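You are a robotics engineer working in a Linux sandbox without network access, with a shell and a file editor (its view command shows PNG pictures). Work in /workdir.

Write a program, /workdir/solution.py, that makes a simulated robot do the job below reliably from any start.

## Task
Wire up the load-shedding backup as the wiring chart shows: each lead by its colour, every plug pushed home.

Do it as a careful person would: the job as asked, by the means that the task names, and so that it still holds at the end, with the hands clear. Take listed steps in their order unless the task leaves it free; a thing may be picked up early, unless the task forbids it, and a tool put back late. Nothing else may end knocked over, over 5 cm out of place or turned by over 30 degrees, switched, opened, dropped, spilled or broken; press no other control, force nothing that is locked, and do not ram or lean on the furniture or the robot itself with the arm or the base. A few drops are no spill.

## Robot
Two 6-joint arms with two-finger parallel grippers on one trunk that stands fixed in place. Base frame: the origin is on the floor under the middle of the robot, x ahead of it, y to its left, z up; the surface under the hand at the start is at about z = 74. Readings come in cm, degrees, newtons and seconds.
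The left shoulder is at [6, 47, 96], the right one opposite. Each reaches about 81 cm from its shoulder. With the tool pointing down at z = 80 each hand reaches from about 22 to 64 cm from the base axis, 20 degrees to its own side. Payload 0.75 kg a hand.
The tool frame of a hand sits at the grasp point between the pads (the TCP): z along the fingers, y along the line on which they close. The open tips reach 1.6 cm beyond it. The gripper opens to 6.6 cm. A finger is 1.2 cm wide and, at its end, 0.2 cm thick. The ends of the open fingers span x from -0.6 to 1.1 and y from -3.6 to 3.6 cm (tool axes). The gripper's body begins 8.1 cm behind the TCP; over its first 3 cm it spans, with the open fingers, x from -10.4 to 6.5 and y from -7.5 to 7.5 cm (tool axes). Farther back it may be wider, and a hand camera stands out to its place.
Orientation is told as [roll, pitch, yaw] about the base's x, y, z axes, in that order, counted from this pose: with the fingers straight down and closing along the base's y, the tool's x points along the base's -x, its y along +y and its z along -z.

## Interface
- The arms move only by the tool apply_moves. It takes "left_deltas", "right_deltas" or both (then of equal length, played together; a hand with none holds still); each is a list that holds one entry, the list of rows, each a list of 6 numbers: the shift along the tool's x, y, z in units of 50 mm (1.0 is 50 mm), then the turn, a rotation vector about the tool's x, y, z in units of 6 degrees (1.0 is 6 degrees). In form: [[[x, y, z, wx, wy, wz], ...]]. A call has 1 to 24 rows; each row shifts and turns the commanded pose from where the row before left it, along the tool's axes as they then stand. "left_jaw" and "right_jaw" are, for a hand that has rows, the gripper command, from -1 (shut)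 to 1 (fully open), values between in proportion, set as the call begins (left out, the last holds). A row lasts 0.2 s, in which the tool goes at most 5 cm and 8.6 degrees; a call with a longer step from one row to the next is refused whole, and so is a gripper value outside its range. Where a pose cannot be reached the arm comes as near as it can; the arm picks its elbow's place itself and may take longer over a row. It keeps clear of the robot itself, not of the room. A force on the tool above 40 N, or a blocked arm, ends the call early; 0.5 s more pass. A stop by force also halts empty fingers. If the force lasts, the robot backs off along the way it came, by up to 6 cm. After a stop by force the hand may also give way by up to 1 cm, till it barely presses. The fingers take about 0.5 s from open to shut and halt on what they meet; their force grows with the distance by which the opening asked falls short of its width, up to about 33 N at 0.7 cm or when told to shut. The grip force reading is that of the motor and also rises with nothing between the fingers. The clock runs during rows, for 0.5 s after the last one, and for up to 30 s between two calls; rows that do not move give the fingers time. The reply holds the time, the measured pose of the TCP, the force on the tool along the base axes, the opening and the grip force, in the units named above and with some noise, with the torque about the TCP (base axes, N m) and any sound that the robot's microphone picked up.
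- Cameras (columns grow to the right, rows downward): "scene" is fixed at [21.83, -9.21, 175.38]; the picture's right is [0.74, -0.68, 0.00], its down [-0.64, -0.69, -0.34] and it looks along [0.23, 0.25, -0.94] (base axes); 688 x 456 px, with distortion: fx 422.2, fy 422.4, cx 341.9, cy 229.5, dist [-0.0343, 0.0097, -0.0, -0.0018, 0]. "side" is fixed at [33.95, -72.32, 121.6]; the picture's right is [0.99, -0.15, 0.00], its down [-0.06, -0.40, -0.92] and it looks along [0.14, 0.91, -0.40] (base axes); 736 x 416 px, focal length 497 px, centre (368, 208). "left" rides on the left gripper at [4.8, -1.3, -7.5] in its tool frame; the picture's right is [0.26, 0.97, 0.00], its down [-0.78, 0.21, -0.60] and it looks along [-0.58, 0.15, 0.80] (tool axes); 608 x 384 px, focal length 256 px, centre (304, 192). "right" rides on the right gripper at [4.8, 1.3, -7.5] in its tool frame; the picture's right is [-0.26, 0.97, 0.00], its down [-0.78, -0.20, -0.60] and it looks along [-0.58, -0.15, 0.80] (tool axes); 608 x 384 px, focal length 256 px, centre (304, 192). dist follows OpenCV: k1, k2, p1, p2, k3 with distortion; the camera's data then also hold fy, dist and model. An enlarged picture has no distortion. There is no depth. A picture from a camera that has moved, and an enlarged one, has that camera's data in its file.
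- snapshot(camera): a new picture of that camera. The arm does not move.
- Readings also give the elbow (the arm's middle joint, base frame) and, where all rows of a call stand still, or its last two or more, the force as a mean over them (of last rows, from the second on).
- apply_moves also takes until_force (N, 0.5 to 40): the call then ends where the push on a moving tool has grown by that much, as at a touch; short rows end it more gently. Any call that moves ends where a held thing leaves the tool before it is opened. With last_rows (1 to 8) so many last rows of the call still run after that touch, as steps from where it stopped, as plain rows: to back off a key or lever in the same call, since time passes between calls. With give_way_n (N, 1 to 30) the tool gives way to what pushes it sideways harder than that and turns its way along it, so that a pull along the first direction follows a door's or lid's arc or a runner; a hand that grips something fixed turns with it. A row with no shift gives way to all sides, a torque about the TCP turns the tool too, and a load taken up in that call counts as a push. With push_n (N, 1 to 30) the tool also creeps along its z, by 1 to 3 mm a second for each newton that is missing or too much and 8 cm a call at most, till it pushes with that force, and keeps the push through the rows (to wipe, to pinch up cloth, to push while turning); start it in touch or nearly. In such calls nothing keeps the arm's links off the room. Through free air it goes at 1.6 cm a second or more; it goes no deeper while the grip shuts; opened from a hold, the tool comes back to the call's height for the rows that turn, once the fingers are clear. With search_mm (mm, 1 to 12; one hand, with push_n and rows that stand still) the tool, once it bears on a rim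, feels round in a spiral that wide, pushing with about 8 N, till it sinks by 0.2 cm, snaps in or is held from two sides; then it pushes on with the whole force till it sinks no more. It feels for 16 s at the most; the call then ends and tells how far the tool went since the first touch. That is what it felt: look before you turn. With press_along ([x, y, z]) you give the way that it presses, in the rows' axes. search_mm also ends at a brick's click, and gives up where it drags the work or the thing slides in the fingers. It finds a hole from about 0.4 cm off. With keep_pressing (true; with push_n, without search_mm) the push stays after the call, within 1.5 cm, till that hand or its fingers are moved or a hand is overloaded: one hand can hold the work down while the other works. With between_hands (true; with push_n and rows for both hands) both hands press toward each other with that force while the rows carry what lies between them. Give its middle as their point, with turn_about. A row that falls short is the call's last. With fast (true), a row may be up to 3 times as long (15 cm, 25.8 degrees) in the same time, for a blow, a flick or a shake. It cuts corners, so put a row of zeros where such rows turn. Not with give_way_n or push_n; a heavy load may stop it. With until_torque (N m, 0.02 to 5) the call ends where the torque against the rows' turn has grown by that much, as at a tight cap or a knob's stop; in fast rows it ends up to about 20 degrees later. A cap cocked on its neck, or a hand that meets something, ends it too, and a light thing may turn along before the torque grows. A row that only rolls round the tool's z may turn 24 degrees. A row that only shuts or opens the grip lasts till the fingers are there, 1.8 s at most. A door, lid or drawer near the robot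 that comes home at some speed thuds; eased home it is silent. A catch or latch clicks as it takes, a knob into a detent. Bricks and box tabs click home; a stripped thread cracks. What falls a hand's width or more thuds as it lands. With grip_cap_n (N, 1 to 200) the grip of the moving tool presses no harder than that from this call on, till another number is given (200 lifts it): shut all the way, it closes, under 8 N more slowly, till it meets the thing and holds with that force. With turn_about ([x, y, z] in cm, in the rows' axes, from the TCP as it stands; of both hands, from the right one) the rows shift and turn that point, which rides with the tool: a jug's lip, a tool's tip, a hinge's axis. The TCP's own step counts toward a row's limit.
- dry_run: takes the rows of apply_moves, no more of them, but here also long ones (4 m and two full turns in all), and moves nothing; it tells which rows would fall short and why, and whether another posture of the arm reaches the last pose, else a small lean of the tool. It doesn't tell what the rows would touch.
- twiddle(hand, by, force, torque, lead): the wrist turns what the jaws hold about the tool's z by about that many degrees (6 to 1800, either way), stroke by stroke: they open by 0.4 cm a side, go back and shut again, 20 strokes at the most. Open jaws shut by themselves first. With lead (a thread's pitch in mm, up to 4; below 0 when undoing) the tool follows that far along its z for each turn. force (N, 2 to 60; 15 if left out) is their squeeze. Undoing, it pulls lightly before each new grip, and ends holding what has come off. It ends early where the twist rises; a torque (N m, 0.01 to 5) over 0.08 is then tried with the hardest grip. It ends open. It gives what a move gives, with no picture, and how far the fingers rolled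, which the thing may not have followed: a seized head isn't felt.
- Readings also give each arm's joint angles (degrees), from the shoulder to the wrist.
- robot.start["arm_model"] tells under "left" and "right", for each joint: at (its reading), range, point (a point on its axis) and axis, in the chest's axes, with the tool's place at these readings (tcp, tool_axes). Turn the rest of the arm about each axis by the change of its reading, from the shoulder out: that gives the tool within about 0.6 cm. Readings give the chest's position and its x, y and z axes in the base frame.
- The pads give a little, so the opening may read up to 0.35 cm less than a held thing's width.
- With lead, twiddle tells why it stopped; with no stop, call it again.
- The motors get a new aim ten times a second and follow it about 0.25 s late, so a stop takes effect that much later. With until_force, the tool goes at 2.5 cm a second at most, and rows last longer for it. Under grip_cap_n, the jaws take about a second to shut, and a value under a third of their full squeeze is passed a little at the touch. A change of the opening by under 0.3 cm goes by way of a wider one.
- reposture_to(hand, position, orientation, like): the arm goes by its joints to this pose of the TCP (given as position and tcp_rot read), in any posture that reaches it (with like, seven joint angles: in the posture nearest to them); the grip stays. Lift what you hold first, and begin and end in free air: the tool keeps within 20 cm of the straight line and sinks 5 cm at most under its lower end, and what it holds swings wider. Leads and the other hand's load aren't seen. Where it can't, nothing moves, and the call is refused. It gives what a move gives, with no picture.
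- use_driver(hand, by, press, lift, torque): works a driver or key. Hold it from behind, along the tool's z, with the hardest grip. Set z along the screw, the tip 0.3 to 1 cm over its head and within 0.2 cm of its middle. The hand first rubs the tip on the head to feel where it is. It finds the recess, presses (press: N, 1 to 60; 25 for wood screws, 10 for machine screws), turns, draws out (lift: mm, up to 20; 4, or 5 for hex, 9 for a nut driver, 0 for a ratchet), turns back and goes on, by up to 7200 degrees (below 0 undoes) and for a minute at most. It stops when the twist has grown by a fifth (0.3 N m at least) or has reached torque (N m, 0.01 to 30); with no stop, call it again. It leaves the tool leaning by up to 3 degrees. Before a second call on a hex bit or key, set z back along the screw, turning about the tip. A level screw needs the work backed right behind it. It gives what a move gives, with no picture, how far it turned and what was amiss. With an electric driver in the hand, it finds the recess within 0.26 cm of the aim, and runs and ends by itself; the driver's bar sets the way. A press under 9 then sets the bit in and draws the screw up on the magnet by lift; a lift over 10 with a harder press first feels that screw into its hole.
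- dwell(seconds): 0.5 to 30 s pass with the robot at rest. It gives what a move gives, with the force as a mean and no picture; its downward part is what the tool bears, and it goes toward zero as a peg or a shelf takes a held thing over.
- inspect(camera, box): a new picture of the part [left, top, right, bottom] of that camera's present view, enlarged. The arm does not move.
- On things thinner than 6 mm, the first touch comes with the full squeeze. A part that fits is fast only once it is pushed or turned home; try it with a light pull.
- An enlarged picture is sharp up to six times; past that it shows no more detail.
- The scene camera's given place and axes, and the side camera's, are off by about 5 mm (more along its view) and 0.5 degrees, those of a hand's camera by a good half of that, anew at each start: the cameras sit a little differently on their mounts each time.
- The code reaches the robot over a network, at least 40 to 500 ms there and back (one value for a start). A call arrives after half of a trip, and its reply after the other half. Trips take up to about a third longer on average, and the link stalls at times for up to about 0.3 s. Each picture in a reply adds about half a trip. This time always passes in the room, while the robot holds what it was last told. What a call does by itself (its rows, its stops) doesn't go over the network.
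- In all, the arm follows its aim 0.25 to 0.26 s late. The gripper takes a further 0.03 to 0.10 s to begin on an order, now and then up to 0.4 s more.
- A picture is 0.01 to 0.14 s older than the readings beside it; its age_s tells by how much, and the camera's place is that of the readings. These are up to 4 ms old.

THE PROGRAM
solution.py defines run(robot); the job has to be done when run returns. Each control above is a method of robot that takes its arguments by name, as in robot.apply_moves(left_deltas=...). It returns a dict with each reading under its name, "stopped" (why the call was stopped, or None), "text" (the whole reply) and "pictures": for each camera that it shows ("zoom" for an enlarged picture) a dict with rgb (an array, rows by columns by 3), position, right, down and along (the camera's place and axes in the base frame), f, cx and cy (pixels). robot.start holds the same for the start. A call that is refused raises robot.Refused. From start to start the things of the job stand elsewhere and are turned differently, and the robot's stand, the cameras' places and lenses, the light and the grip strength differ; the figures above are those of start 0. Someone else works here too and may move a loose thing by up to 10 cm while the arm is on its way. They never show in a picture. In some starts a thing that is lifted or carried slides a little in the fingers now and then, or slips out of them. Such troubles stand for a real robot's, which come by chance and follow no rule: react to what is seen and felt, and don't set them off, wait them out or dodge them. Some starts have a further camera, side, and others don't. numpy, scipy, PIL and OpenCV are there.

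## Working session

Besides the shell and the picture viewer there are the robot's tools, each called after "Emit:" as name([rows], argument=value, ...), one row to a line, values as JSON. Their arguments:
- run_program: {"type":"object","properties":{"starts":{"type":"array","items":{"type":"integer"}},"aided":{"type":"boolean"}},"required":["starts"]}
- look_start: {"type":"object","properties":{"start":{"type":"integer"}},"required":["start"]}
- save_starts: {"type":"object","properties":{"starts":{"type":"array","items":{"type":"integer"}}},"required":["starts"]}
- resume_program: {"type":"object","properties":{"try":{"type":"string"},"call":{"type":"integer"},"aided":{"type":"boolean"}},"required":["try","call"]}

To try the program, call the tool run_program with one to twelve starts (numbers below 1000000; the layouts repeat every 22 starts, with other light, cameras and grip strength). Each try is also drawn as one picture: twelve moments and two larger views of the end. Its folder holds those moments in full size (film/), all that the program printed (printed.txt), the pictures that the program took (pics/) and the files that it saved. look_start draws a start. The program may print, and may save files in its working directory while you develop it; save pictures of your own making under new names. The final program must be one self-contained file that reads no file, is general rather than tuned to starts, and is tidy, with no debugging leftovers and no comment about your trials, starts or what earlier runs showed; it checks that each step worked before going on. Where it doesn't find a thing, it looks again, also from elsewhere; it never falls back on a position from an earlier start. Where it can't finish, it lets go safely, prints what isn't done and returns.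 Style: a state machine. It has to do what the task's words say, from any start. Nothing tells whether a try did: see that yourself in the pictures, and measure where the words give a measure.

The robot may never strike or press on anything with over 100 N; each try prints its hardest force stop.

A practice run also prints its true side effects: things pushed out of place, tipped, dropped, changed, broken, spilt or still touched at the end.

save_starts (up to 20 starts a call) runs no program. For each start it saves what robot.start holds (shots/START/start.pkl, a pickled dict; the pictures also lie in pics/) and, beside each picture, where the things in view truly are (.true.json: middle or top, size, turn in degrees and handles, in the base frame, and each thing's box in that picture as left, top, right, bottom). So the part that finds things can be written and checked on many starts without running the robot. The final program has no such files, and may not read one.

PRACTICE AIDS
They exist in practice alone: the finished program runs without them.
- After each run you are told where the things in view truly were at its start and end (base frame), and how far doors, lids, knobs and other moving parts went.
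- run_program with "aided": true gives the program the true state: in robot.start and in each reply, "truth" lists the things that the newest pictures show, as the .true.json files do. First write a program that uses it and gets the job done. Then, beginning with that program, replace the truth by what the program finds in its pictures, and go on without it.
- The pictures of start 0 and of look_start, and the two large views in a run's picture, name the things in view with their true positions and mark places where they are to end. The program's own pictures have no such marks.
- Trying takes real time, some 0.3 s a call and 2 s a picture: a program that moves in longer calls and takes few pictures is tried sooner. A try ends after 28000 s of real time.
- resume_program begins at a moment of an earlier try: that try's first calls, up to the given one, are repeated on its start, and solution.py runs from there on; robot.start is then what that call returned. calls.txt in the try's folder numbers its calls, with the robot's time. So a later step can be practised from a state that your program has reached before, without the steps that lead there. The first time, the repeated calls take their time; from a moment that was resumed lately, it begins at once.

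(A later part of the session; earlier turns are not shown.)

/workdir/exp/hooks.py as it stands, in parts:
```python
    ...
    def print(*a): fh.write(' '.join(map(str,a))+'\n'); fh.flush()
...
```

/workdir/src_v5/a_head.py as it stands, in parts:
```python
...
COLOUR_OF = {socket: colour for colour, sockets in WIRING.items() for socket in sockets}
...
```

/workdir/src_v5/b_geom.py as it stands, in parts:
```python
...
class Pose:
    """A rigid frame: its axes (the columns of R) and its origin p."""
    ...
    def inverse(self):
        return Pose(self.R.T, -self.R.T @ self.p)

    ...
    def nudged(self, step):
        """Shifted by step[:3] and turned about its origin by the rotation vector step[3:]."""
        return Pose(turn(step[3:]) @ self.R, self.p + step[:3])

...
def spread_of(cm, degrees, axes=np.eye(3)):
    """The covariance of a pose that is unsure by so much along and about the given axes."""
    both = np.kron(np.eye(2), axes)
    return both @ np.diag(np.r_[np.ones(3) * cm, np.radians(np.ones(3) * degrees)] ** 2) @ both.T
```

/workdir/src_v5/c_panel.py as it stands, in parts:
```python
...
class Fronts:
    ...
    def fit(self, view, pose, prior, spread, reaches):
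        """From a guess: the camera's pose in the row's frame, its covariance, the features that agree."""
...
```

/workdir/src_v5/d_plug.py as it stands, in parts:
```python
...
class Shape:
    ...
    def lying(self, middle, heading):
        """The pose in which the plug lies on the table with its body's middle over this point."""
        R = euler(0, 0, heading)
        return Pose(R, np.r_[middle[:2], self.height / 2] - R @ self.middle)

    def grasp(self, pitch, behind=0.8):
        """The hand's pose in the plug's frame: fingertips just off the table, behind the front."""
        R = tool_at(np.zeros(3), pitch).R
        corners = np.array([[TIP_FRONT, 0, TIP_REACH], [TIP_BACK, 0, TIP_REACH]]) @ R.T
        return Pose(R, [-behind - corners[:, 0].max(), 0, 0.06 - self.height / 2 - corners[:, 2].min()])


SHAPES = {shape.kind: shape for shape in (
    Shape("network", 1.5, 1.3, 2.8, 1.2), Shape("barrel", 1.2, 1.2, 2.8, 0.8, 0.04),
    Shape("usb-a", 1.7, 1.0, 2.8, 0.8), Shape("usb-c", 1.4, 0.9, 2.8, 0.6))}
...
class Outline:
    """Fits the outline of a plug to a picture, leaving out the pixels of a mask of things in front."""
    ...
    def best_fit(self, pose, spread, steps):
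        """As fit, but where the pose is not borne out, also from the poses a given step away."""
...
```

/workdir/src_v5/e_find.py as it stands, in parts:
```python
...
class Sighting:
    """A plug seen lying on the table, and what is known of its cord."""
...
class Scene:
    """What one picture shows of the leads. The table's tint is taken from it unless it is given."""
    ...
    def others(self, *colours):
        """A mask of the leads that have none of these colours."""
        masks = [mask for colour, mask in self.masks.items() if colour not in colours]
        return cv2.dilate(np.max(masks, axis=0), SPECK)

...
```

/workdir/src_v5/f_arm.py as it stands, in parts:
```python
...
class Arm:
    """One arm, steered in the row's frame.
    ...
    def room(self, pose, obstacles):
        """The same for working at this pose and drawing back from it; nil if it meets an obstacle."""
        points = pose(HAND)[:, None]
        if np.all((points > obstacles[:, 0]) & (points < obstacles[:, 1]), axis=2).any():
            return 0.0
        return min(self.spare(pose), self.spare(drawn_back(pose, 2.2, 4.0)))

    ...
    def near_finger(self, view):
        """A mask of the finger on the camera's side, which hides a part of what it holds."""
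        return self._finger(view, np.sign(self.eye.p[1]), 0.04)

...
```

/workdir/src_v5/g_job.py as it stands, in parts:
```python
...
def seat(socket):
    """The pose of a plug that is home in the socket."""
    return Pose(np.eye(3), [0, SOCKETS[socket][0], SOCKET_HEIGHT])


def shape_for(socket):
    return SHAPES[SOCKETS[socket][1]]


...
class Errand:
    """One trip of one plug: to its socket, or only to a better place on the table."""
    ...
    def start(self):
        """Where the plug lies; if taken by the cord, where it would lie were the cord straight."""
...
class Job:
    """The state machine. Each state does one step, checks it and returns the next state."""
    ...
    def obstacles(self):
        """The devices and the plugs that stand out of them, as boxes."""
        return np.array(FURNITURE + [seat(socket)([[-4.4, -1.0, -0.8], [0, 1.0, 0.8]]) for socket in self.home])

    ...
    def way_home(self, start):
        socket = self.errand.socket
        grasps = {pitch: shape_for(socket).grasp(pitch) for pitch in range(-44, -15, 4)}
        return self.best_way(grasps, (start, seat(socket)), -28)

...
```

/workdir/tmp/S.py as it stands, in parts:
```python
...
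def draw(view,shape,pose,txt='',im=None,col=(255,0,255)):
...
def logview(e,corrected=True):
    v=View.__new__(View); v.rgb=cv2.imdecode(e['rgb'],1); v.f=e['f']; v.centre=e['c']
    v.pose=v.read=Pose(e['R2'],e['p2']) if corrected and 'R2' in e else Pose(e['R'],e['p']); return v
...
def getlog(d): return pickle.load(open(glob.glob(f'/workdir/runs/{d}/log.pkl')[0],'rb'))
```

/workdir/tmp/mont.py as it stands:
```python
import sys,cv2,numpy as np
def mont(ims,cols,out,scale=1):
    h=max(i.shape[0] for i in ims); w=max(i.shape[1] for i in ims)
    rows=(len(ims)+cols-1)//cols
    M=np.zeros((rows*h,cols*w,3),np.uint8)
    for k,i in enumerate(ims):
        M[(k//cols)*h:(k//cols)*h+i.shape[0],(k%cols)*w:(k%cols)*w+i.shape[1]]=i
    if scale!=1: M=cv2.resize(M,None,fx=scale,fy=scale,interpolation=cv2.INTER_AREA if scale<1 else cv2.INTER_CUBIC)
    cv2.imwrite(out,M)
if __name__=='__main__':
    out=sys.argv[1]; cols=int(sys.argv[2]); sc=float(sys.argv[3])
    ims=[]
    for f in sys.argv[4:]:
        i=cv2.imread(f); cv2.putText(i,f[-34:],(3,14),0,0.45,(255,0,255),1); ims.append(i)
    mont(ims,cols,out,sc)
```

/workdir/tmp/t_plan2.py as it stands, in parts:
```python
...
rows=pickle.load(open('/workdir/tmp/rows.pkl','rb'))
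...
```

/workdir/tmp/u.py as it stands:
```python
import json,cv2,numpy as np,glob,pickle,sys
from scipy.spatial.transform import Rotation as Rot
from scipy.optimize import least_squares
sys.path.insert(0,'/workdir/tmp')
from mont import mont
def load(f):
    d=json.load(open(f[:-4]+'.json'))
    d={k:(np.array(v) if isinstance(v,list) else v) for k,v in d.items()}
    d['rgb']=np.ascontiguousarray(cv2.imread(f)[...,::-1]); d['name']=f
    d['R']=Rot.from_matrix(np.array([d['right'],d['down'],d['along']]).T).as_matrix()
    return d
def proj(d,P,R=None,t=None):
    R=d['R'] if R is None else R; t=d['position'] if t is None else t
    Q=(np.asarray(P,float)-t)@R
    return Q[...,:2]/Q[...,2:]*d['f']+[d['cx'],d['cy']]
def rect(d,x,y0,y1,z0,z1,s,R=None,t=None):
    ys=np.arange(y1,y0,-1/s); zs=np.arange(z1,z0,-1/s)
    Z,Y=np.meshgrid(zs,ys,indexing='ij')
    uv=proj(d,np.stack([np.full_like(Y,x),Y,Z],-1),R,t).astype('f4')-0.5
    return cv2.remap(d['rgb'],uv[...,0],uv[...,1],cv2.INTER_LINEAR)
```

```bash
cd /workdir && cat tmp/t_plan2.py; cat tmp/S.py; python3 - <<'E'
import pickle
r=pickle.load(open('/workdir/tmp/rows.pkl','rb')); print(r)
E
```

```text
from S import *
import json
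rows=pickle.load(open('/workdir/tmp/rows.pkl','rb'))
class R: pass
class Sc:
    def clearance(s,p): return np.full(p.shape[:-1],5.)
for s in range(22):
    r=R(); r.start=pickle.load(open(f'/workdir/shots/{s}/start.pkl','rb')); j=Job(r); fx,fy=rows[s]
    for a in j.arms: a.offset=np.array([-fx,-fy,-74.])
    T={}
    for f in glob.glob(f'/workdir/shots/{s}/pics/*.true.json'):
        for t in json.load(open(f))['things']:
            if 'plug' in t['name']: T[(t['name'].split()[0],round(t['centre'][1]))]=t
    for (c,_),t in T.items():
        sh=SHAPES[KIND[tuple(sorted(t['size'])[1::-1])]]
        j.loose[c].append(Sighting(c,sh,sh.lying(np.array(t['centre'])+j.active.offset,t['yaw']+90),scene=Sc()))
    j.overlook=lambda y:Sc(); o=[]; t=time.time()
    for k in range(9):
        st=j.choose(); e=j.errand
        if e.aside is None: break
        st=st()
        if st.__name__!='stage': o.append(st.__name__); break
        st(); o.append('%s %.0f>%.0f:(%.0f,%.0f,%.0f)%s%d'%(e.colour[0],e.plug.middle[1],e.aside,*e.place(e.shape.middle)[:2],e.place.heading,e.arm.side[0],e.pitch))
        e.plug.pose=e.place
    sp=[]
    for y in (60,50,-50,-60):
        arm=j.arm_near(y); aside = np.clip((y - arm.offset[1]) * arm.outward, 11, 38) * arm.outward
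        eye = np.array([3 - TABLE_DEPTH, aside + arm.offset[1], OVERLOOK_Z])
        lean = Pose(turn(np.arctan2(y - eye[1], OVERLOOK_Z) * AHEAD), np.zeros(3))
        sp.append(min(arm.spare(h.shifted(eye-h(arm.eye.p))) for p in(6,-12) for h in [lean @ tool_at(np.zeros(3), p, -14 * arm.outward)]))
    print(s,' '.join(o),'%.1fs'%(time.time()-t),np.round(sp))
import sys,time,glob,pickle
sys.path.insert(0,'/workdir/tmp')
from u import mont,load,least_squares
exec(compile(''.join(open(f).read() for f in sorted(glob.glob('/workdir/src/[a-z]_*.py'))),'all','exec'))
np.set_printoptions(suppress=True,linewidth=200,precision=2,floatmode='fixed',sign=' ')
KIND={(1.2,1.2):'barrel',(1.7,1.0):'usb-a',(1.5,1.3):'network',(1.4,0.9):'usb-c'}
def draw(view,shape,pose,txt='',im=None,col=(255,0,255)):
    im=np.ascontiguousarray(view.rgb[...,::-1]) if im is None else im
    O=Outline(view,shape,0)
    for part in (shape.body,shape.boot):
        cv2.polylines(im,[(O._hull(part,pose)[1]*16).round().astype(np.int32)],True,col,1,cv2.LINE_AA,4)
    w,h={'network':(1.17,.8),'usb-a':(1.2,.45),'usb-c':(.84,.26),'barrel':(.55,.55)}[shape.kind]
    q=view.project(pose(np.array([[shape.nose,a*w/2,b*h/2] for a,b in((-1,-1),(-1,1),(1,1),(1,-1))])))
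    cv2.polylines(im,[(q*16).round().astype(np.int32)],True,(255,255,0),1,cv2.LINE_AA,4)
    cv2.putText(im,txt,(3,14),0,0.5,(255,0,255),1)
    return im
def logview(e,corrected=True):
    v=View.__new__(View); v.rgb=cv2.imdecode(e['rgb'],1); v.f=e['f']; v.centre=e['c']
    v.pose=v.read=Pose(e['R2'],e['p2']) if corrected and 'R2' in e else Pose(e['R'],e['p']); return v
def maskim(sc):
    im=np.zeros_like(sc.view.rgb); im[sc.dark]=50
    for c,v in dict(white=(255,255,255),blue=(255,80,0),red=(0,0,255),yellow=(0,255,255),green=(0,200,0)).items(): im[sc.masks[c]>0]=v
    return im
def getlog(d): return pickle.load(open(glob.glob(f'/workdir/runs/{d}/log.pkl')[0],'rb'))
{0: (np.float64(59.5), np.float64(9.0)), 1: (np.float64(53.5), np.float64(-10.5)), 2: (np.float64(54.5), np.float64(0.25)), 3: (np.float64(55.0), np.float64(10.25)), 4: (np.float64(53.5), np.float64(-1.75)), 5: (np.float64(54.5), np.float64(-10.5)), 6: (np.float64(54.0), np.float64(3.25)), 7: (np.float64(53.0), np.float64(3.75)), 8: (np.float64(53.5), np.float64(-11.0)), 9: (np.float64(54.5), np.float64(-1.75)), 10: (np.float64(54.0), np.float64(-7.25)), 11: (np.float64(53.5), np.float64(3.5)), 12: (np.float64(55.0), np.float64(0.5)), 13: (np.float64(54.5), np.float64(-5.0)), 14: (np.float64(48.0), np.float64(0.0)), 15: (np.float64(54.0), np.float64(-5.75)), 16: (np.float64(54.5), np.float64(-0.75)), 17: (np.float64(54.0), np.float64(-11.0)), 18: (np.float64(49.0), np.float64(8.75)), 19: (np.float64(54.0), np.float64(-1.0)), 20: (np.float64(53.5), np.float64(9.0)), 21: (np.float64(48.5), np.float64(9.25))}
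```

```bash
cd /workdir && cd runs/026_start0/dbg && python3 /workdir/tmp/mont.py /workdir/tmp/m.jpg 3 0.62 016.jpg 062.jpg 067.jpg 075.jpg 086.jpg 091.jpg 096.jpg 101.jpg 106.jpg 207.jpg 212.jpg 217.jpg
```

```text
(no output)
```

View /workdir/tmp/m.jpg

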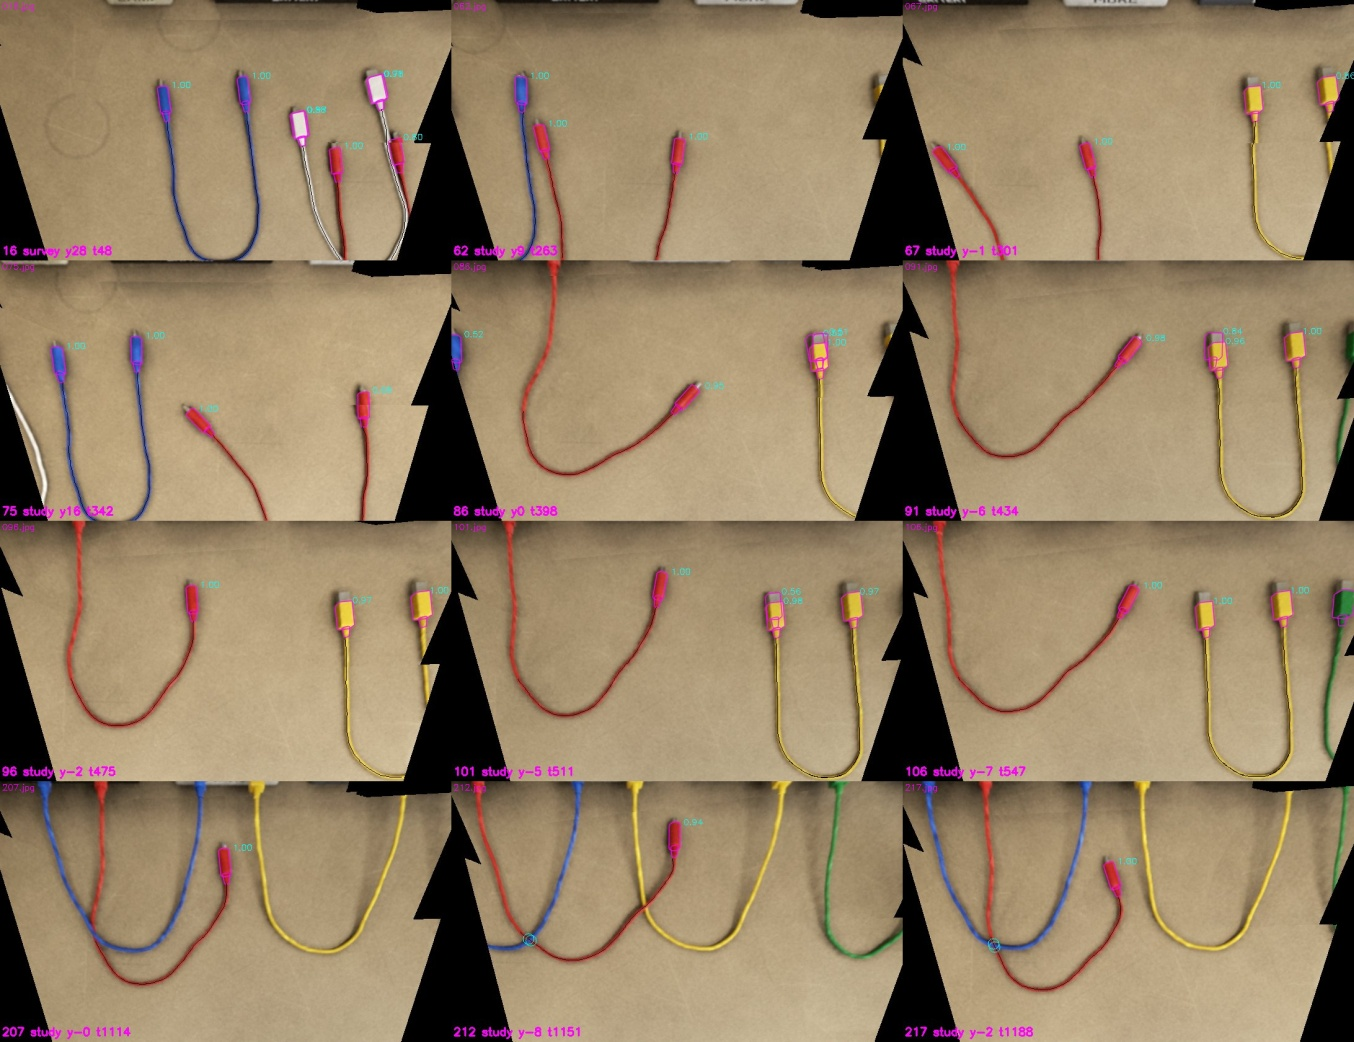

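```bash
cd /workdir/tmp && cat > t_map.py <<'E'
from S import *
s=int(sys.argv[1]); socket=sys.argv[2]
rows=pickle.load(open('/workdir/tmp/rows.pkl','rb'))
class R: pass
r=R(); r.start=pickle.load(open(f'/workdir/shots/{s}/start.pkl','rb')); j=Job(r); fx,fy=rows[s]
for a in j.arms: a.offset=np.array([-fx,-fy,-74.])
if len(sys.argv)>3:
    L=getlog(sys.argv[3])
    for a in j.arms:
        e=[e for e in L if e['side']==a.side and 'err' in e][-1]; a.errors=e['err']; a.offset=e['off']; print(a.side,np.degrees(a.errors),a.offset)
sh=shape_for(socket)
for a in j.arms:
    print(a.side,[(p,round(a.room(seat(socket)@sh.grasp(p),j.obstacles()),1)) for p in range(-52,-15,4)])
j.errand=Errand(Sighting(COLOUR_OF[socket],sh,sh.lying([-10,0],0)),socket)
ys=np.arange(12,-28,-3)
print('    '+''.join('%9d'%y for y in ys))
for x in (-6.5,-9,-12,-15,-18,-21):
    o=''
    for y in ys:
        hs=[h for h in range(-90,91,10) if j.way_home(sh.lying([x,y],h))]
        o+='%9s'%('%d:%d'%(hs[0],hs[-1]) if hs else '-')
    print('%4.0f'%x,o)
E
python3 t_map.py 0 "ROUTER 12 V" 026_start0; python3 t_map.py 0 "FIBRE LAN" 026_start0;  python3 t_map.py 3 "ROUTER 12 V"
```

```text
left [ 0.83 -0.32  0.29 -3.00 -0.59  3.42] [-59.22  -8.71 -74.02]
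right [-0.47 -0.32  0.33  1.53  0.26 -1.89] [-58.82  -9.15 -74.20]
left [(-52, -90.0), (-48, -90.0), (-44, -90.0), (-40, -90.0), (-36, -90.0), (-32, -90.0), (-28, -90.0), (-24, -90.0), (-20, -90.0), (-16, -90.0)]
right [(-52, np.float64(8.2)), (-48, np.float64(8.1)), (-44, np.float64(7.6)), (-40, np.float64(6.5)), (-36, np.float64(4.8)), (-32, np.float64(2.2)), (-28, np.float64(-2.9)), (-24, -90.0), (-20, -90.0), (-16, -90.0)]
           12        9        6        3        0       -3       -6       -9      -12      -15      -18      -21      -24      -27
  -6         -        -        -        -        -    30:70    10:80     0:80   -10:80   -20:80   -30:80   -40:80   -50:80   -60:80
  -9         -        -        -        -    40:70    20:80    10:90     0:90   -20:90   -30:90   -40:90   -50:90   -60:90   -70:90
 -12         -        -        -    50:60    30:80    10:90     0:90   -10:90   -20:90   -40:90   -50:90   -60:90   -70:90   -80:90
 -15         -        -        -    30:80    20:90    10:90   -10:90   -20:90   -30:90   -40:90   -50:90   -70:90   -80:90   -90:90
 -18         -        -    50:80    30:90    10:90     0:90   -10:90   -30:90   -40:90   -50:90   -60:90   -70:90   -90:90   -90:90
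 -21         -        -    40:90    20:90    10:90     0:90   -20:90   -30:90   -40:90   -50:90   -70:90   -80:90   -90:90   -90:90
left [ 0.83 -0.32  0.29 -3.00 -0.59  3.42] [-59.22  -8.71 -74.02]
right [-0.47 -0.32  0.33  1.53  0.26 -1.89] [-58.82  -9.15 -74.20]
left [(-52, np.float64(11.4)), (-48, np.float64(11.4)), (-44, np.float64(11.1)), (-40, np.float64(10.4)), (-36, np.float64(9.3)), (-32, np.float64(7.5)), (-28, np.float64(4.9)), (-24, np.float64(0.8)), (-20, -90.0), (-16, -90.0)]
right [(-52, -90.0), (-48, -90.0), (-44, -90.0), (-40, -90.0), (-36, -90.0), (-32, -90.0), (-28, -90.0), (-24, -90.0), (-20, -90.0), (-16, -90.0)]
           12        9        6        3        0       -3       -6       -9      -12      -15      -18      -21      -24      -27
  -6    -80:70   -80:70   -80:60   -80:40   -80:30   -80:20   -80:10    -80:0  -80:-20  -70:-30        -        -        -        -
  -9    -90:80   -90:70   -90:60   -90:50   -90:40   -90:30   -90:10    -90:0  -90:-10  -80:-20  -60:-40        -        -        -
 -12    -90:90   -90:80   -90:70   -90:60   -90:50   -90:40   -90:20   -90:10    -90:0  -90:-10  -80:-30        -        -        -
 -15    -90:90   -90:90   -90:80   -90:70   -90:60   -90:50   -90:30   -90:20    -90:0  -90:-10  -90:-20  -80:-40        -        -
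 -18    -90:90   -90:90   -90:90   -90:80   -90:60   -90:50   -90:40   -90:30   -90:10    -90:0  -90:-20  -90:-30  -70:-50        -
 -21    -90:90   -90:90   -90:90   -90:90   -90:70   -90:60   -90:40   -90:30   -90:20    -90:0  -90:-10  -90:-20  -90:-40        -
left [(-52, np.float64(1.6)), (-48, np.float64(1.2)), (-44, np.float64(0.0)), (-40, np.float64(-2.2)), (-36, -90.0), (-32, -90.0), (-28, -90.0), (-24, -90.0), (-20, -90.0), (-16, -90.0)]
right [(-52, np.float64(11.4)), (-48, np.float64(11.6)), (-44, np.float64(11.5)), (-40, np.float64(11.0)), (-36, np.float64(10.0)), (-32, np.float64(8.6)), (-28, np.float64(6.5)), (-24, np.float64(3.4)), (-20, np.float64(-2.6)), (-16, -90.0)]
           12        9        6        3        0       -3       -6       -9      -12      -15      -18      -21      -24      -27
  -6         -        -        -        -    40:70    20:80    10:80     0:80   -20:80   -30:80   -50:80   -60:80   -70:80   -80:80
  -9         -        -        -        -    30:80    10:90     0:90   -10:90   -20:90   -40:90   -50:90   -70:90   -80:90   -90:90
 -12         -        -        -    40:80    20:90    10:90     0:90   -20:90   -30:90   -50:90   -60:90   -80:90   -90:90   -90:90
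 -15         -        -    50:70    30:90    20:90     0:90   -10:90   -30:90   -40:90   -60:90   -70:90   -90:90   -90:90   -90:90
 -18         -        -    40:90    30:90    10:90     0:90   -20:90   -30:90   -50:90   -60:90   -80:90   -90:90   -90:90   -90:90
 -21         -    60:70    40:90    20:90    10:90   -10:90   -20:90   -40:90   -50:90   -70:90   -90:90   -90:90   -90:90   -90:90
```

```bash
cd /workdir && for s in 5 6; do grep -v -e '   miss' -e '   bear' -e '   hold' -e '   close' -e SNAP -e '   gap' runs/026_start$s/trace.txt | cut -c1-150; done; grep -h -e '   gap' runs/026_start*/trace.txt | awk '{print $(NF-4)}' | sort -n | tr '\n' ' '
```

```text
-- find_row t 0.0 pic 0
-- survey t 16.9 pic 6
== white -> 58 at [-5.8 22.2] h -5 t 36.5 call 29 cord 25 under  pic 15
 pick left -8 at [-6.8 20.8 0.3] h -7 sc 0.97  SHIFT to [-8.1 58.0] h 0 pic 19
== white -> 49 at [-12.8 26.8] h -68 t 85.6 call 62 cord 25 under  pic 29
-- survey t 93.4 pic 33
== white -> 49 at [-12.9 26.8] h -68 t 98.1 call 73 cord 25 under  pic 36
 pick left -8 at [-12.8 26.7 0.5] h -66 sc 0.78  SHIFT to [-8.1 48.6] h 0 pic 40
== green -> -52 at [-12.8 -15.7] h 18 t 140.8 call 101 cord 16 under  pic 47
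 pick right -8 at [-12.4 -15.5 0.4] h 20 sc 1.00  SHIFT to [-8.1 -51.4] h 0 pic 51
== green -> -42 at [-16.5 -20.8] h 73 t 188.7 call 134 cord 25 under  pic 61
 pick right -8 at [-16.6 -20.5 0.4] h 72 sc 1.00  SHIFT to [-8.1 -42.0] h 0 pic 65
== red -> BATTERY 12 V at [-8.8 2.4] h 2 t 230.3 call 162 cord 25 under  pic 72
 pick right -16 at [-8.8 2.3 0.2] h 2 sc 1.00  SHIFT to [-5.2 6.2] h -25 pic 73
== red -> BATTERY 12 V at [-6.7 6.6] h -21 t 261.7 call 180 cord 25 under  pic 77
 pick left -28 at [-6.5 6.7 0.5] h -22 sc 1.00   pic 78
== red -> ROUTER 12 V at [-9.1 -6.6] h -37 t 316.3 call 217 cord 23 under  pic 88
 pick right -28 at [-9.0 -6.5 0.8] h -37 sc 0.98   pic 89
== yellow -> FIBRE LAN at [-12.4 -27.7] h -24 t 364.1 call 249 cord 17 under  pic 99
 pick right -28 at [-12.1 -27.7 0.6] h -24 sc 1.00   pic 100
== yellow -> ROUTER WAN at [-15.8 -31.3] h -77 t 414.2 call 281 cord 9 under  pic 110
 pick right -28 at [-15.7 -31.4 0.5] h -76 sc 0.99   pic 111
== blue -> FIBRE 9 V at [-3.6 32.3] h 9 t 466.8 call 316 cord 25 under  pic 121
 pick left -24 at [-3.5 32.5 0.4] h 8 sc 1.00  SHIFT to [-5.2 20.9] h 25 pic 125
== blue -> FIBRE 9 V at [-6.1 20.0] h 2 t 503.2 call 339 cord 25 under  pic 129
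 pick left -8 at [-5.9 20.1 0.3] h 2 sc 1.00  SHIFT to [-9.7 15.2] h 25 pic 130
== blue -> FIBRE 9 V at [-10.5 14.6] h -9 t 534.6 call 357 cord 25 under  pic 134
 pick left -8 at [-10.4 14.8 0.1] h -9 sc 1.00  SHIFT to [-15.6 11.6] h 0 pic 135
== blue -> FIBRE 9 V at [-16.5 11.7] h -29 t 565.0 call 375 cord 16 under  pic 139
 pick right -28 at [-16.6 11.8 0.7] h -29 sc 1.00   pic 140
== blue -> BATTERY 9 V at [-10.8 31.1] h 63 t 619.4 call 409 cord 22 under  pic 150
 pick left -28 at [-10.9 31.3 0.4] h 63 sc 1.00   pic 151
== green -> ROUTER LAN at [-9.8 -42.0] h -5 t 672.0 call 443 cord 25 under  pic 161
 pick right -16 at [-9.4 -41.9 0.4] h -4 sc 1.00   pic 162
== green -> PHONE LAN at [-10.1 -48.9] h -51 t 721.3 call 477 cord 20 under  pic 172
 pick right -24 at [-10.0 -48.8 0.3] h -51 sc 1.00   pic 173
== white -> BATTERY USB at [-9.0 48.2] h 6 t 771.4 call 510 cord 25 under  pic 183
 pick left -16 at [-9.0 48.3 0.5] h 6 sc 1.00   pic 184
== white -> LAMP USB at [-11.6 50.9] h 56 t 820.9 call 542 cord 16 under  pic 194
 pick left -28 at [-11.7 51.0 0.4] h 57 sc 1.00   pic 195
-- check t 864.8 pic 202
-- finish t 882.8 pic 217
END t 885.6 pics 217 cpu 54 home 10
-- find_row t 0.0 pic 0
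-- survey t 23.5 pic 7
== white -> 59 at [-9.4 22.6] h -12 t 45.6 call 32 cord 25 under  pic 16
 pick left -8 at [-8.6 22.3 0.4] h -12 sc 1.00  SHIFT to [-8.1 58.8] h 0 pic 20
   !! carry ['thud'] call 48
Setback: the left arm was stopped in row 15 (left hand): the held thing left the tool; the commanded pose is now the measured one.
-- recover t 72.9 pic 21
-- survey t 74.6 pic 21
== white -> 59 at [-10.1 23.8] h -6 t 79.9 call 54 cord 25 under  pic 24
 pick left -8 at [-10.2 23.9 0.3] h -5 sc 1.00  SHIFT to [-8.1 58.8] h 0 pic 28
== white -> 49 at [-15.6 33.3] h -50 t 136.8 call 87 cord 25 under  pic 38
 pick left -8 at [-15.8 33.3 0.3] h -50 sc 0.93  SHIFT to [-6.6 50.2] h 0 pic 42
== green -> -54 at [-14.8 -8.3] h 17 t 186.8 call 117 cord 14 under  pic 49
 pick right -8 at [-15.0 -8.5 0.4] h 17 sc 1.00  SHIFT to [-5.2 -53.2] h 25 pic 53
-- survey t 241.8 pic 60
== green -> -44 at [-12.9 -20.0] h 81 t 297.9 call 186 cord 18 under [(4, 'red')] pic 82
-- unthread t 297.9 pic 82
   cord ('[-0.00 0.32]', 'clutter 0.00') behind 7.8 pic 86
 pinch right -8 at [-14.7 -26.1 0.2] h 74 sc 0.99 behind 7.8 SHIFT to [-8.1 -44.2] h 0 pic 86
   width 0.34
== red -> ROUTER 12 V at [-2.2 -19.3] h 14 t 350.6 call 215 cord 0 under  pic 92
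== red -> ROUTER 12 V at [-2.4 -19.4] h -6 t 360.0 call 221 cord 25 under  pic 96
 pick right -28 at [-2.3 -19.5 0.2] h -6 sc 1.00   pic 97
== red -> BATTERY 12 V at [-9.9 1.1] h 31 t 420.0 call 254 cord 25 under  pic 107
 pick left -28 at [-9.7 1.3 0.2] h 30 sc 1.00   pic 108
== yellow -> FIBRE LAN at [-19.3 -25.9] h 32 t 478.6 call 290 cord 10 under  pic 118
 pick right -8 at [-19.4 -25.7 0.4] h 32 sc 1.00  SHIFT to [-11.1 -27.9] h 0 pic 119
== yellow -> FIBRE LAN at [-12.5 -27.9] h -5 t 513.7 call 310 cord 16 under  pic 123
 pick right -40 at [-12.6 -27.9 0.9] h -5 sc 1.00   pic 124
== yellow -> ROUTER WAN at [-13.9 -30.9] h -71 t 569.5 call 343 cord 18 under  pic 134
 pick right -28 at [-14.1 -31.0 0.6] h -70 sc 0.97   pic 135
== blue -> FIBRE 9 V at [-7.7 34.8] h -22 t 630.2 call 378 cord 25 under [(24, 'white'), (25, 'white')] pic 145
 pick left -20 at [-7.5 34.8 0.6] h -22 sc 1.00   pic 146
== blue -> BATTERY 9 V at [-10.3 27.5] h 52 t 694.7 call 417 cord 25 under  pic 159
 pick left -28 at [-10.1 27.7 0.2] h 52 sc 1.00   pic 160
== green -> ROUTER LAN at [-9.4 -44.2] h -4 t 753.4 call 454 cord 25 under  pic 170
 pick right -16 at [-9.3 -44.2 0.2] h -4 sc 1.00   pic 171
   press (20, 6) from [-0.06 0.13 0.08] went [0.06 0.23 0.00] no 17s q45 [-9.8 44.6]  
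   unwound [-0.91 -0.72 -1.65 -0.00 -0.01 0.00] lag [0.49 0.04 1.29 0.02 -0.02 -0.00] 1.1s None
== green -> PHONE LAN at [-8.6 -48.4] h -29 t 846.7 call 501 cord 19 under  pic 186
 pick right -28 at [-8.5 -48.4 0.4] h -29 sc 0.99   pic 187
== white -> BATTERY USB at [-7.9 49.9] h 7 t 911.8 call 536 cord 25 under  pic 197
 pick left -20 at [-7.9 49.9 0.5] h 7 sc 1.00   pic 198
== white -> LAMP USB at [-11.6 51.0] h 59 t 975.9 call 574 cord 25 under  pic 211
 pick left -28 at [-11.7 51.2 0.4] h 60 sc 1.00   pic 212
-- check t 1025.9 pic 219
-- finish t 1049.6 pic 234
END t 1053.1 pics 234 cpu 58 home 10
-0.16 -0.16 -0.13 -0.12 -0.11 -0.11 -0.11 -0.10 -0.10 -0.10 -0.10 -0.08 -0.08 -0.07 -0.06 -0.05 -0.05 -0.05 -0.04 -0.04 -0.04 -0.04 -0.03 -0.03 -0.03 -0.03 -0.02 -0.02 -0.02 -0.02 -0.01 -0.01 -0.01 -0.01 -0.01 -0.01 -0.01 -0.01 -0.00 -0.00 -0.00 -0.00 0.00 0.00 0.00 0.01 0.01 0.01 0.02 0.02 0.02 0.02 0.03 0.03 0.03 0.03 0.03 0.03 0.04 0.04 0.04 0.05 0.05 0.05 0.05 0.06 0.07 0.07 0.09 0.09 0.10 0.10 0.10 0.11 0.11 0.14 0.15 0.20 
```

```bash
cd /workdir && cd runs/026_start0/dbg && python3 /workdir/tmp/mont.py /workdir/tmp/m.jpg 3 0.7 233.jpg 234.jpg 239.jpg 243.jpg 258.jpg 267.jpg; grep -e close ../trace.txt | tail -8
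```

```text
   close s1.00 [0.24 -0.04 0.15] [-0.1 12.2 -0.7] pic 224
   close s1.00 [0.01 -0.01 0.02] [-2.1 1.0 -0.4] pic 229
   close s0.56 [0.77 0.27 -0.19] [-1.0 4.1 -12.5] pic 234
   close s0.54 [0.47 0.00 -0.03] [-2.1 6.4 -1.9] pic 239
   close s1.00 [0.04 0.02 0.30] [-0.9 18.0 -0.3] pic 248
   close s1.00 [0.18 -0.00 0.01] [-1.8 2.3 0.1] pic 253
   close s0.48 [-0.37 -0.09 0.15] [-0.5 0.9 -0.2] pic 258
   close s0.48 [-0.18 0.07 -0.00] [0.1 -1.9 -6.7] pic 263
```

View /workdir/tmp/m.jpg

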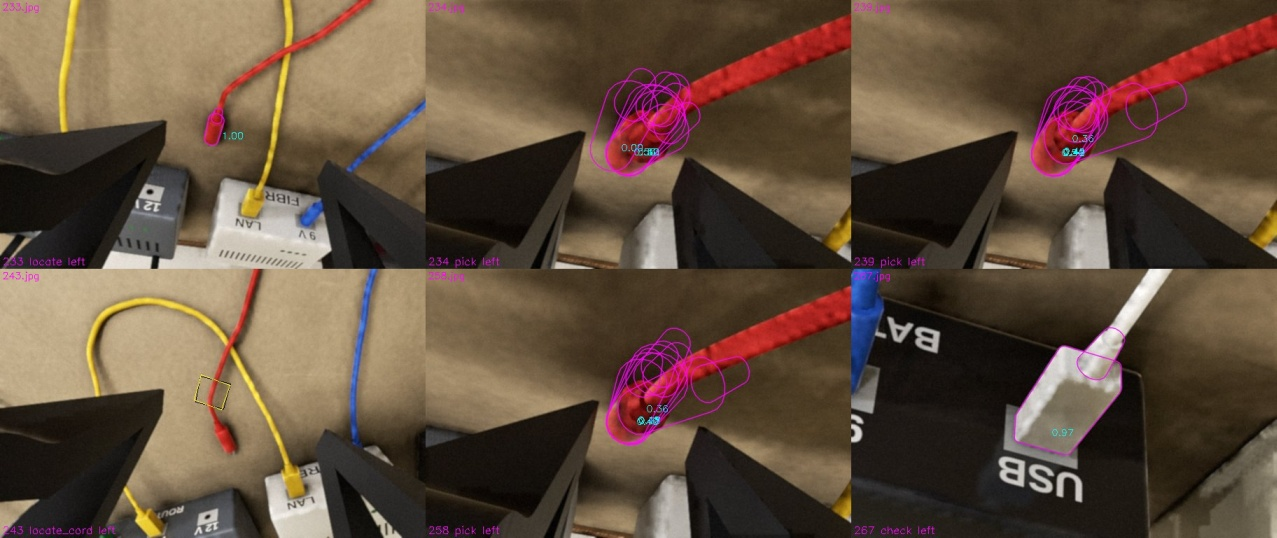

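```bash
cd /workdir && cat src/d_plug.py && cat src/b_geom.py
```

```text
# ---------------------------------------------------------------------------- the plugs

class Shape:
    """A plug. Its frame sits in the middle of the body's front: x along the nose, z up."""
    BOOT = 1.0
    CORD = 0.22

    def __init__(self, kind, width, height, length, nose, rounding=0.14, boot=(0.405, 0.27)):
        self.kind, self.width, self.height = kind, width, height
        self.length, self.nose = length, nose
        if kind == "barrel":
            self.body = np.vstack([self._ring(x, width / 2 - inset) for x, inset in (
                (0, rounding), (-rounding, 0), (rounding - length, 0), (-length, rounding))])
        else:
            signs = np.array(np.meshgrid(*[[-1, 1]] * 3)).reshape(3, -1).T
            bulge = np.array(np.meshgrid(*[[0, 1]] * 3)).reshape(3, -1).T[1:]
            bulge = rounding * bulge / np.linalg.norm(bulge, axis=1, keepdims=True)
            corner = np.array([length, width, height]) / 2 - rounding
            self.body = (signs[:, None] * (corner + bulge)).reshape(-1, 3) - [length / 2, 0, 0]
        end = -length - self.BOOT
        self.boot = np.vstack([self._ring(-length, boot[0]), self._ring(end, boot[1])])
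        self.cord = np.vstack([self._ring(end, self.CORD), self._ring(end - 1.5, self.CORD)])
        self.middle, self.tail = np.array([-length / 2, 0, 0]), np.array([end, 0, 0])

    @staticmethod
    def _ring(x, radius):
        angles = np.radians(np.arange(0, 360, 20))
        return np.c_[np.full(len(angles), x), radius * np.cos(angles), radius * np.sin(angles)]

    def lying(self, middle, heading):
        """The pose in which the plug lies on the table with its body's middle over this point."""
        R = euler(0, 0, heading)
        return Pose(R, np.r_[middle[:2], self.height / 2] - R @ self.middle)

    def grasp(self, pitch, behind=0.8):
        """The hand's pose in the plug's frame: fingertips just off the table, behind the front."""
        R = tool_at(np.zeros(3), pitch).R
        corners = np.array([[TIP_FRONT, 0, TIP_REACH], [TIP_BACK, 0, TIP_REACH]]) @ R.T
        return Pose(R, [-behind - corners[:, 0].max(), 0, 0.06 - self.height / 2 - corners[:, 2].min()])


SHAPES = {shape.kind: shape for shape in (
    Shape("network", 1.5, 1.3, 2.8, 1.2), Shape("barrel", 1.2, 1.2, 2.8, 0.8, 0.04),
    Shape("usb-a", 1.7, 1.0, 2.8, 0.8), Shape("usb-c", 1.4, 0.9, 2.8, 0.6))}


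def tints(rgb):
    """Redness, blueness and brightness on logarithmic scales, so that shade shifts only the last."""
    logs = np.log(np.asarray(rgb, np.float32) + 12)
    return np.stack([logs[..., 0] - logs[..., 1], logs[..., 2] - logs[..., 1], logs.mean(-1)], -1)


class Outline:
    """Fits the outline of a plug to a picture, leaving out the pixels of a mask of things in front."""

    def __init__(self, view, shape, hidden):
        self.view, self.shape, self.open = view, shape, 1 - hidden

    def _hull(self, part, pose):
        pixels = self.view.project(pose(part)).astype(np.float32)
        order = cv2.convexHull(pixels, returnPoints=False).ravel()
        return part[order], pixels[order]

    def drawn(self, pose, parts):
        return np.max([self.view.silhouette(pose(part)) for part in parts], axis=0)

    def _per_cm(self, pose):
        return self.view.f / max((pose(self.shape.middle) - self.view.pose.p) @ self.view.pose.R[:, 2], 1)

    def overlap(self, pose, mask):
        """How well the plug at this pose covers the mask's pixels near it, from 0 to 1."""
        shape = self.shape
        radius = min(round(2.8 * self._per_cm(pose)), 400)
        corner = self.view.project(pose(shape.middle)).round().astype(int) - radius
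        low = np.maximum(corner, 0)
        high = np.minimum(corner + 2 * radius + 1, mask.shape[::-1])
        if (high - low < radius).any():
            return 0.0
        plug, near = np.zeros((2, *(high - low)[::-1]), np.uint8)
        for part in (shape.body, shape.boot, shape.cord):
            pixels = np.clip(self._hull(part, pose)[1] - low, -2000, 2000)
            cv2.fillConvexPoly(plug, (pixels * 8).round().astype(np.int32), 1, shift=3)
        cv2.circle(near, tuple((corner + radius - low).tolist()), radius, 1, -1)
        near &= self.open[low[1]:high[1], low[0]:high[0]]
        seen = mask[low[1]:high[1], low[0]:high[0]]
        return np.count_nonzero(plug & seen & near) / max(np.count_nonzero((plug | seen) & near), 1)

    def climb(self, pose, mask, steps):
        """Nudge the plug by the given steps, then by halves of them, while its overlap grows."""
        centre = Pose(np.eye(3), self.shape.middle)
        best = self.overlap(pose, mask)
        for size in (1, 1, 1, 0.5, 0.5):
            for step in (*steps, *-np.array(steps)):
                trial = (pose @ centre).nudged(size * np.array(step)) @ centre.inverse()
                score = self.overlap(trial, mask)
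                if score > best:
                    best, pose = score, trial
        return pose, best

    def _rim(self, pose):
        """Points of the plug that lie on its outline, with the outline's normals in the picture."""
        shape, per_cm = self.shape, self._per_cm(pose)
        parts = [self._hull(part, pose) for part in (shape.body, shape.boot, shape.cord)]
        points, normals = [], []
        for k, (corners, pixels) in enumerate(parts[:2]):
            sides = np.roll(pixels, -1, axis=0) - pixels
            lengths = np.linalg.norm(sides, axis=1) + 1e-6
            ends = np.cumsum(lengths)
            for along in np.arange(0, ends[-1], 0.1 * per_cm):
                i = np.searchsorted(ends, along)
                share = 1 - (ends[i] - along) / lengths[i]
                pixel = tuple(float(v) for v in pixels[i] + share * sides[i])
                if all(cv2.pointPolygonTest(other, pixel, True) < -0.1 * per_cm
                       for j, (_, other) in enumerate(parts) if j != k):
                    points.append(corners[i] + share * (corners[(i + 1) % len(corners)] - corners[i]))
                    normals.append(np.array([sides[i, 1], -sides[i, 0]]) / lengths[i])
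        return np.reshape(points, (-1, 3)), np.reshape(normals, (-1, 2))

    def _belonging(self, pose, doubt):
        """For each pixel, from 1 if its colour is seen only on the plug to -1 if only around it."""
        shape, per_cm = self.shape, self._per_cm(pose)
        plug = self.drawn(pose, (shape.body, shape.boot))
        depth = cv2.distanceTransform(plug, cv2.DIST_L2, 3) / per_cm
        gap = cv2.distanceTransform(1 - (plug | self.drawn(pose, [shape.cord])), cv2.DIST_L2, 3) / per_cm
        colours = tints(cv2.GaussianBlur(self.view.rgb, (0, 0), 0.8))
        bins = np.clip((colours - [-2.4, -2.4, 2.4]) / [0.05, 0.05, 0.16], 0, [95, 95, 20]).astype(int)
        index = np.ravel_multi_index(np.moveaxis(bins, -1, 0), (96, 96, 21))
        shares = []
        for region in ((depth > 0.8 * doubt) & (self.open > 0), (gap > doubt) & (gap < 1.0)):
            counts = np.bincount(index[region], minlength=96 * 96 * 21).reshape(96, 96, 21)
            counts = (counts / max(region.sum(), 1)).astype(np.float32)
            shares.append(ndimage.gaussian_filter(counts, 0.8)
                          + 0.2 * ndimage.gaussian_filter(counts, (4, 4, 2)))
        return ((shares[0] - shares[1]) / (shares[0] + shares[1] + 1e-7)).ravel()[index]

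    def _edges(self, pose, belonging, reach):
        """Where the plug's colour ends near each point of the outline, and how clearly."""
        view, per_cm = self.view, self._per_cm(pose)
        points, normals = self._rim(pose)
        pixels = view.project(pose(points))
        shown = view.sample(self.open, pixels[None], 1)[0] > 0
        points, normals, pixels = points[shown], normals[shown], pixels[shown]
        if not shown.any():
            return points, normals, pixels, 0
        width = max(2, round(0.1 * per_cm))
        span = max(2, round(reach * per_cm)) + width
        steps = np.arange(-span, span + 1)
        lines = pixels[:, None] + normals[:, None] * steps[:, None]
        beside = normals[:, None, ::-1] * [1, -1] * 0.03 * per_cm
        inner, colour = (np.mean([view.sample(image, lines + k * beside) for k in (-1, 0, 1)], axis=0)
                         for image in (belonging, view.rgb.astype(np.float32)))
        kernel = np.r_[np.ones(width), 0, -np.ones(width)] / (2 * width)
        fall = ndimage.correlate1d(inner, kernel, axis=1)
        fall[:, :width] = fall[:, -width:] = 0
        best = (fall * (1 - 0.3 * (steps / span) ** 2)).argmax(1)
        change = np.linalg.norm(ndimage.gaussian_filter1d(colour, 0.8, axis=1, order=1), axis=2)
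        weight = change ** 3 * (np.abs(steps - steps[best, None]) <= max(2, width / 2)) + 1e-9
        found = pixels + normals * ((weight * steps).sum(1) / weight.sum(1))[:, None]
        clear = (fall[np.arange(len(best)), best] > 0.45) & view.inside(found, 3)
        return points[clear], normals[clear], found[clear], len(points)

    def fit(self, pose, prior, spread, reaches=(0.3, 0.2, 0.1)):
        """The plug's pose and the share of its outline that the picture bears out."""
        support = 0.0
        for reach in reaches:
            points, normals, found, total = self._edges(pose, self._belonging(pose, reach), reach)
            if len(points) < 12:
                return pose, 0.0
            noise = np.hypot(0.5, 0.02 * self._per_cm(pose))

            def misses(trial):
                return ((self.view.project(trial(points)) - found) * normals).sum(1)[:, None] / noise

            pose = solve_pose(pose, prior, spread, misses, 3)[0]
            support = (np.abs(misses(pose)) < 2).sum() / total
        return pose, support

    def best_fit(self, pose, spread, steps):
        """As fit, but where the pose is not borne out, also from the poses a given step away."""
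        best = self.fit(pose, pose, spread)
        for step in steps:
            if best[1] > 0.8:
                break
            start = pose.nudged(np.kron(np.eye(2), pose.R) @ step)
            trial = self.fit(start, start, spread)
            best = trial if trial[1] > best[1] + 0.08 else best
        return best


# ---------------------------------------------------------------------------- geometry

UP = np.array([0.0, 0.0, 1.0])
AHEAD = np.array([1.0, 0.0, 0.0])
FINGERS_DOWN = np.diag([-1.0, 1.0, -1.0])


def turn(rotvec):
    return Rotation.from_rotvec(rotvec).as_matrix()


def rotvec(matrix):
    return Rotation.from_matrix(matrix).as_rotvec()


def euler(roll, pitch, yaw):
    return Rotation.from_euler("xyz", [roll, pitch, yaw], degrees=True).as_matrix()


def unit(vector):
    return vector / (np.linalg.norm(vector) + 1e-12)


def wrap(degrees):
    return (degrees + 180) % 360 - 180


def grid(*axes):
    """All points whose coordinates come from the given lists."""
    return np.stack(np.meshgrid(*axes, indexing="ij"), axis=-1).reshape(-1, len(axes))


class Pose:
    """A rigid frame: its axes (the columns of R) and its origin p."""

    def __init__(self, R, p):
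        self.R, self.p = np.asarray(R, float), np.asarray(p, float)

    def __matmul__(self, other):
        return Pose(self.R @ other.R, self.R @ other.p + self.p)

    def __call__(self, points):
        return np.asarray(points) @ self.R.T + self.p

    def inverse(self):
        return Pose(self.R.T, -self.R.T @ self.p)

    def shifted(self, by):
        return Pose(self.R, self.p + by)

    def nudged(self, step):
        """Shifted by step[:3] and turned about its origin by the rotation vector step[3:]."""
        return Pose(turn(step[3:]) @ self.R, self.p + step[:3])

    def minus(self, other):
        """The step that nudges the other pose into this one."""
        return np.r_[self.p - other.p, rotvec(self.R @ other.R.T)]

    @property
    def heading(self):
        return np.degrees(np.arctan2(self.R[1, 0], self.R[0, 0]))


def tool_at(point, pitch, heading=0.0):
    """A hand whose fingers lean forward from straight down by minus the pitch."""
    return Pose(euler(0, pitch, heading) @ FINGERS_DOWN, point)


class View:
    """A picture with the pose of its camera: as read, and as believed to be."""

    def __init__(self, picture):
        self.rgb = np.ascontiguousarray(picture["rgb"], dtype=np.uint8)
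        self.f = picture["f"]
        self.centre = np.array([picture["cx"], picture["cy"]]) - 0.5
        axes = np.array([picture["right"], picture["down"], picture["along"]]).T
        self.read = Pose(Rotation.from_matrix(axes).as_matrix(), picture["position"])
        self.pose = self.read

    def project(self, points, pose=None):
        pose = pose or self.pose
        seen = (np.asarray(points, float) - pose.p) @ pose.R
        return seen[..., :2] / np.maximum(seen[..., 2:], 0.5) * self.f + self.centre

    def inside(self, pixels, margin=0):
        size = np.array(self.rgb.shape[1::-1])
        return np.all((pixels >= margin) & (pixels <= size - 1 - margin), axis=-1)

    def silhouette(self, corners):
        """A mask of the pixels that the convex solid with these corners covers."""
        pixels = (np.clip(self.project(corners), -3000, 3000) * 8).round().astype(np.int32)
        mask = np.zeros(self.rgb.shape[:2], np.uint8)
        return cv2.fillConvexPoly(mask, cv2.convexHull(pixels), 1, shift=3)

    def sample(self, image, pixels, border=0):
        """The image's values at a two-dimensional array of pixel places."""
        pixels = np.clip(pixels, -1e4, 1e4).astype(np.float32)
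        return cv2.remap(image, pixels[..., 0], pixels[..., 1], cv2.INTER_LINEAR,
                         borderValue=(border,) * 4)


def solve_pose(pose, prior, spread, misses, rounds=5):
    """The pose near the prior that makes misses(pose), rows in units of noise, robustly small."""
    for slack in np.geomspace(2.0 ** rounds, 2.0, rounds):
        miss = misses(pose)
        slope = np.stack([(misses(pose.nudged(step)) - miss).ravel() / 1e-4
                          for step in np.eye(6) * 1e-4], axis=1)
        weight = np.repeat((1 + (miss ** 2).sum(1) / slack ** 2) ** -2.0, miss.shape[1])
        firmness = np.linalg.inv(spread)
        normal = slope.T @ (slope * weight[:, None]) + firmness
        pull = slope.T @ (weight * miss.ravel()) + firmness @ pose.minus(prior)
        pose = pose.nudged(-np.linalg.solve(normal, pull))
    return pose, np.linalg.inv(normal)


def spread_of(cm, degrees, axes=np.eye(3)):
    """The covariance of a pose that is unsure by so much along and about the given axes."""
    both = np.kron(np.eye(2), axes)
    return both @ np.diag(np.r_[np.ones(3) * cm, np.radians(np.ones(3) * degrees)] ** 2) @ both.T
```

```bash
cd /workdir/tmp && cat > t_tilt.py <<'E'
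from S import *
L=getlog('026_start0'); ims=[]
for n in (234,239,258,263,248):
    e=L[n-1]; v=logview(e); kind,R0,p0=e['fits'][0][:3]; sh=SHAPES[kind]; lying=Pose(R0,p0)
    class R: pass
    r=R(); r.start=pickle.load(open('/workdir/shots/0/start.pkl','rb')); a=Arm(r,e['side']); a.width=e['w']
    Arm.pose=property(lambda s:Pose(e['tR'],e['tp'])); sc=Scene(v,e['tint'])
    O=Outline(v,sh,a.near_finger(v)|sc.others('red','white'))
    steps=np.vstack([np.eye(6)[:2],-np.eye(6)[:2]])*.5
    steps=[*steps,*np.outer([0.3,0.55],np.eye(6)[4])]
    P,s=O.best_fit(lying,spread_of([.5,.5,.25],[3,3,8]),steps); d=lying.inverse()@P
    print(n,'%.2f'%s,d.p,Rotation.from_matrix(d.R).as_euler('xyz',degrees=True))
    for t in (0.2,0.3,0.45,0.6):
      for dx in (0,.5,-.5):
        st=lying.nudged(np.kron(np.eye(2),lying.R)@[dx,0,0,0,t,0]); Q,s2=O.fit(st,st,spread_of([.5,.5,.25],[3,3,8])); print(' %.2f'%s2,end='')
        if s2>s: P,s=Q,s2
    d=lying.inverse()@P; print('\n   ','%.2f'%s,d.p,Rotation.from_matrix(d.R).as_euler('xyz',degrees=True))
    ims.append(draw(v,sh,P)); cv2.imwrite(f'/workdir/tmp/a{len(ims)}.jpg',ims[-1])
E
python3 t_tilt.py && python3 mont.py m.jpg 3 0.7 a1.jpg a2.jpg a3.jpg a4.jpg a5.jpg
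```

```text
234 1.00 [ 0.15 -0.04 -0.10] [ 1.06 13.62 -0.13]
 1.00 1.00 0.75 1.00 1.00 1.00 0.00 0.00 0.34 0.00 0.00 0.27
    1.00 [ 0.15 -0.04 -0.10] [ 1.06 13.62 -0.13]
239 1.00 [ 0.23 -0.07 -0.13] [-0.26 13.60 -0.39]
 1.00 1.00 0.60 1.00 1.00 1.00 0.00 0.00 0.25 0.00 0.00 0.37
    1.00 [ 0.23 -0.07 -0.13] [-0.26 13.60 -0.39]
258 1.00 [ 0.18 -0.07 -0.14] [-0.52 14.74 -0.40]
 1.00 1.00 1.00 1.00 0.98 1.00 0.39 0.00 0.25 0.00 0.00 0.24
    1.00 [ 0.18 -0.07 -0.14] [-0.52 14.74 -0.40]
263 1.00 [ 0.04 -0.06 -0.12] [-0.94 16.71 -0.77]
 1.00 1.00 0.63 1.00 1.00 1.00 0.00 0.00 0.57 0.00 0.00 0.36
    1.00 [ 0.04 -0.06 -0.12] [-0.94 16.71 -0.77]
248 1.00 [-0.03  0.01 -0.13] [-0.94 18.02 -0.32]
 1.00 1.00 1.00 1.00 1.00 1.00 0.79 0.63 1.00 0.00 0.00 0.67
    1.00 [-0.03  0.01 -0.13] [-0.94 18.02 -0.32]
```

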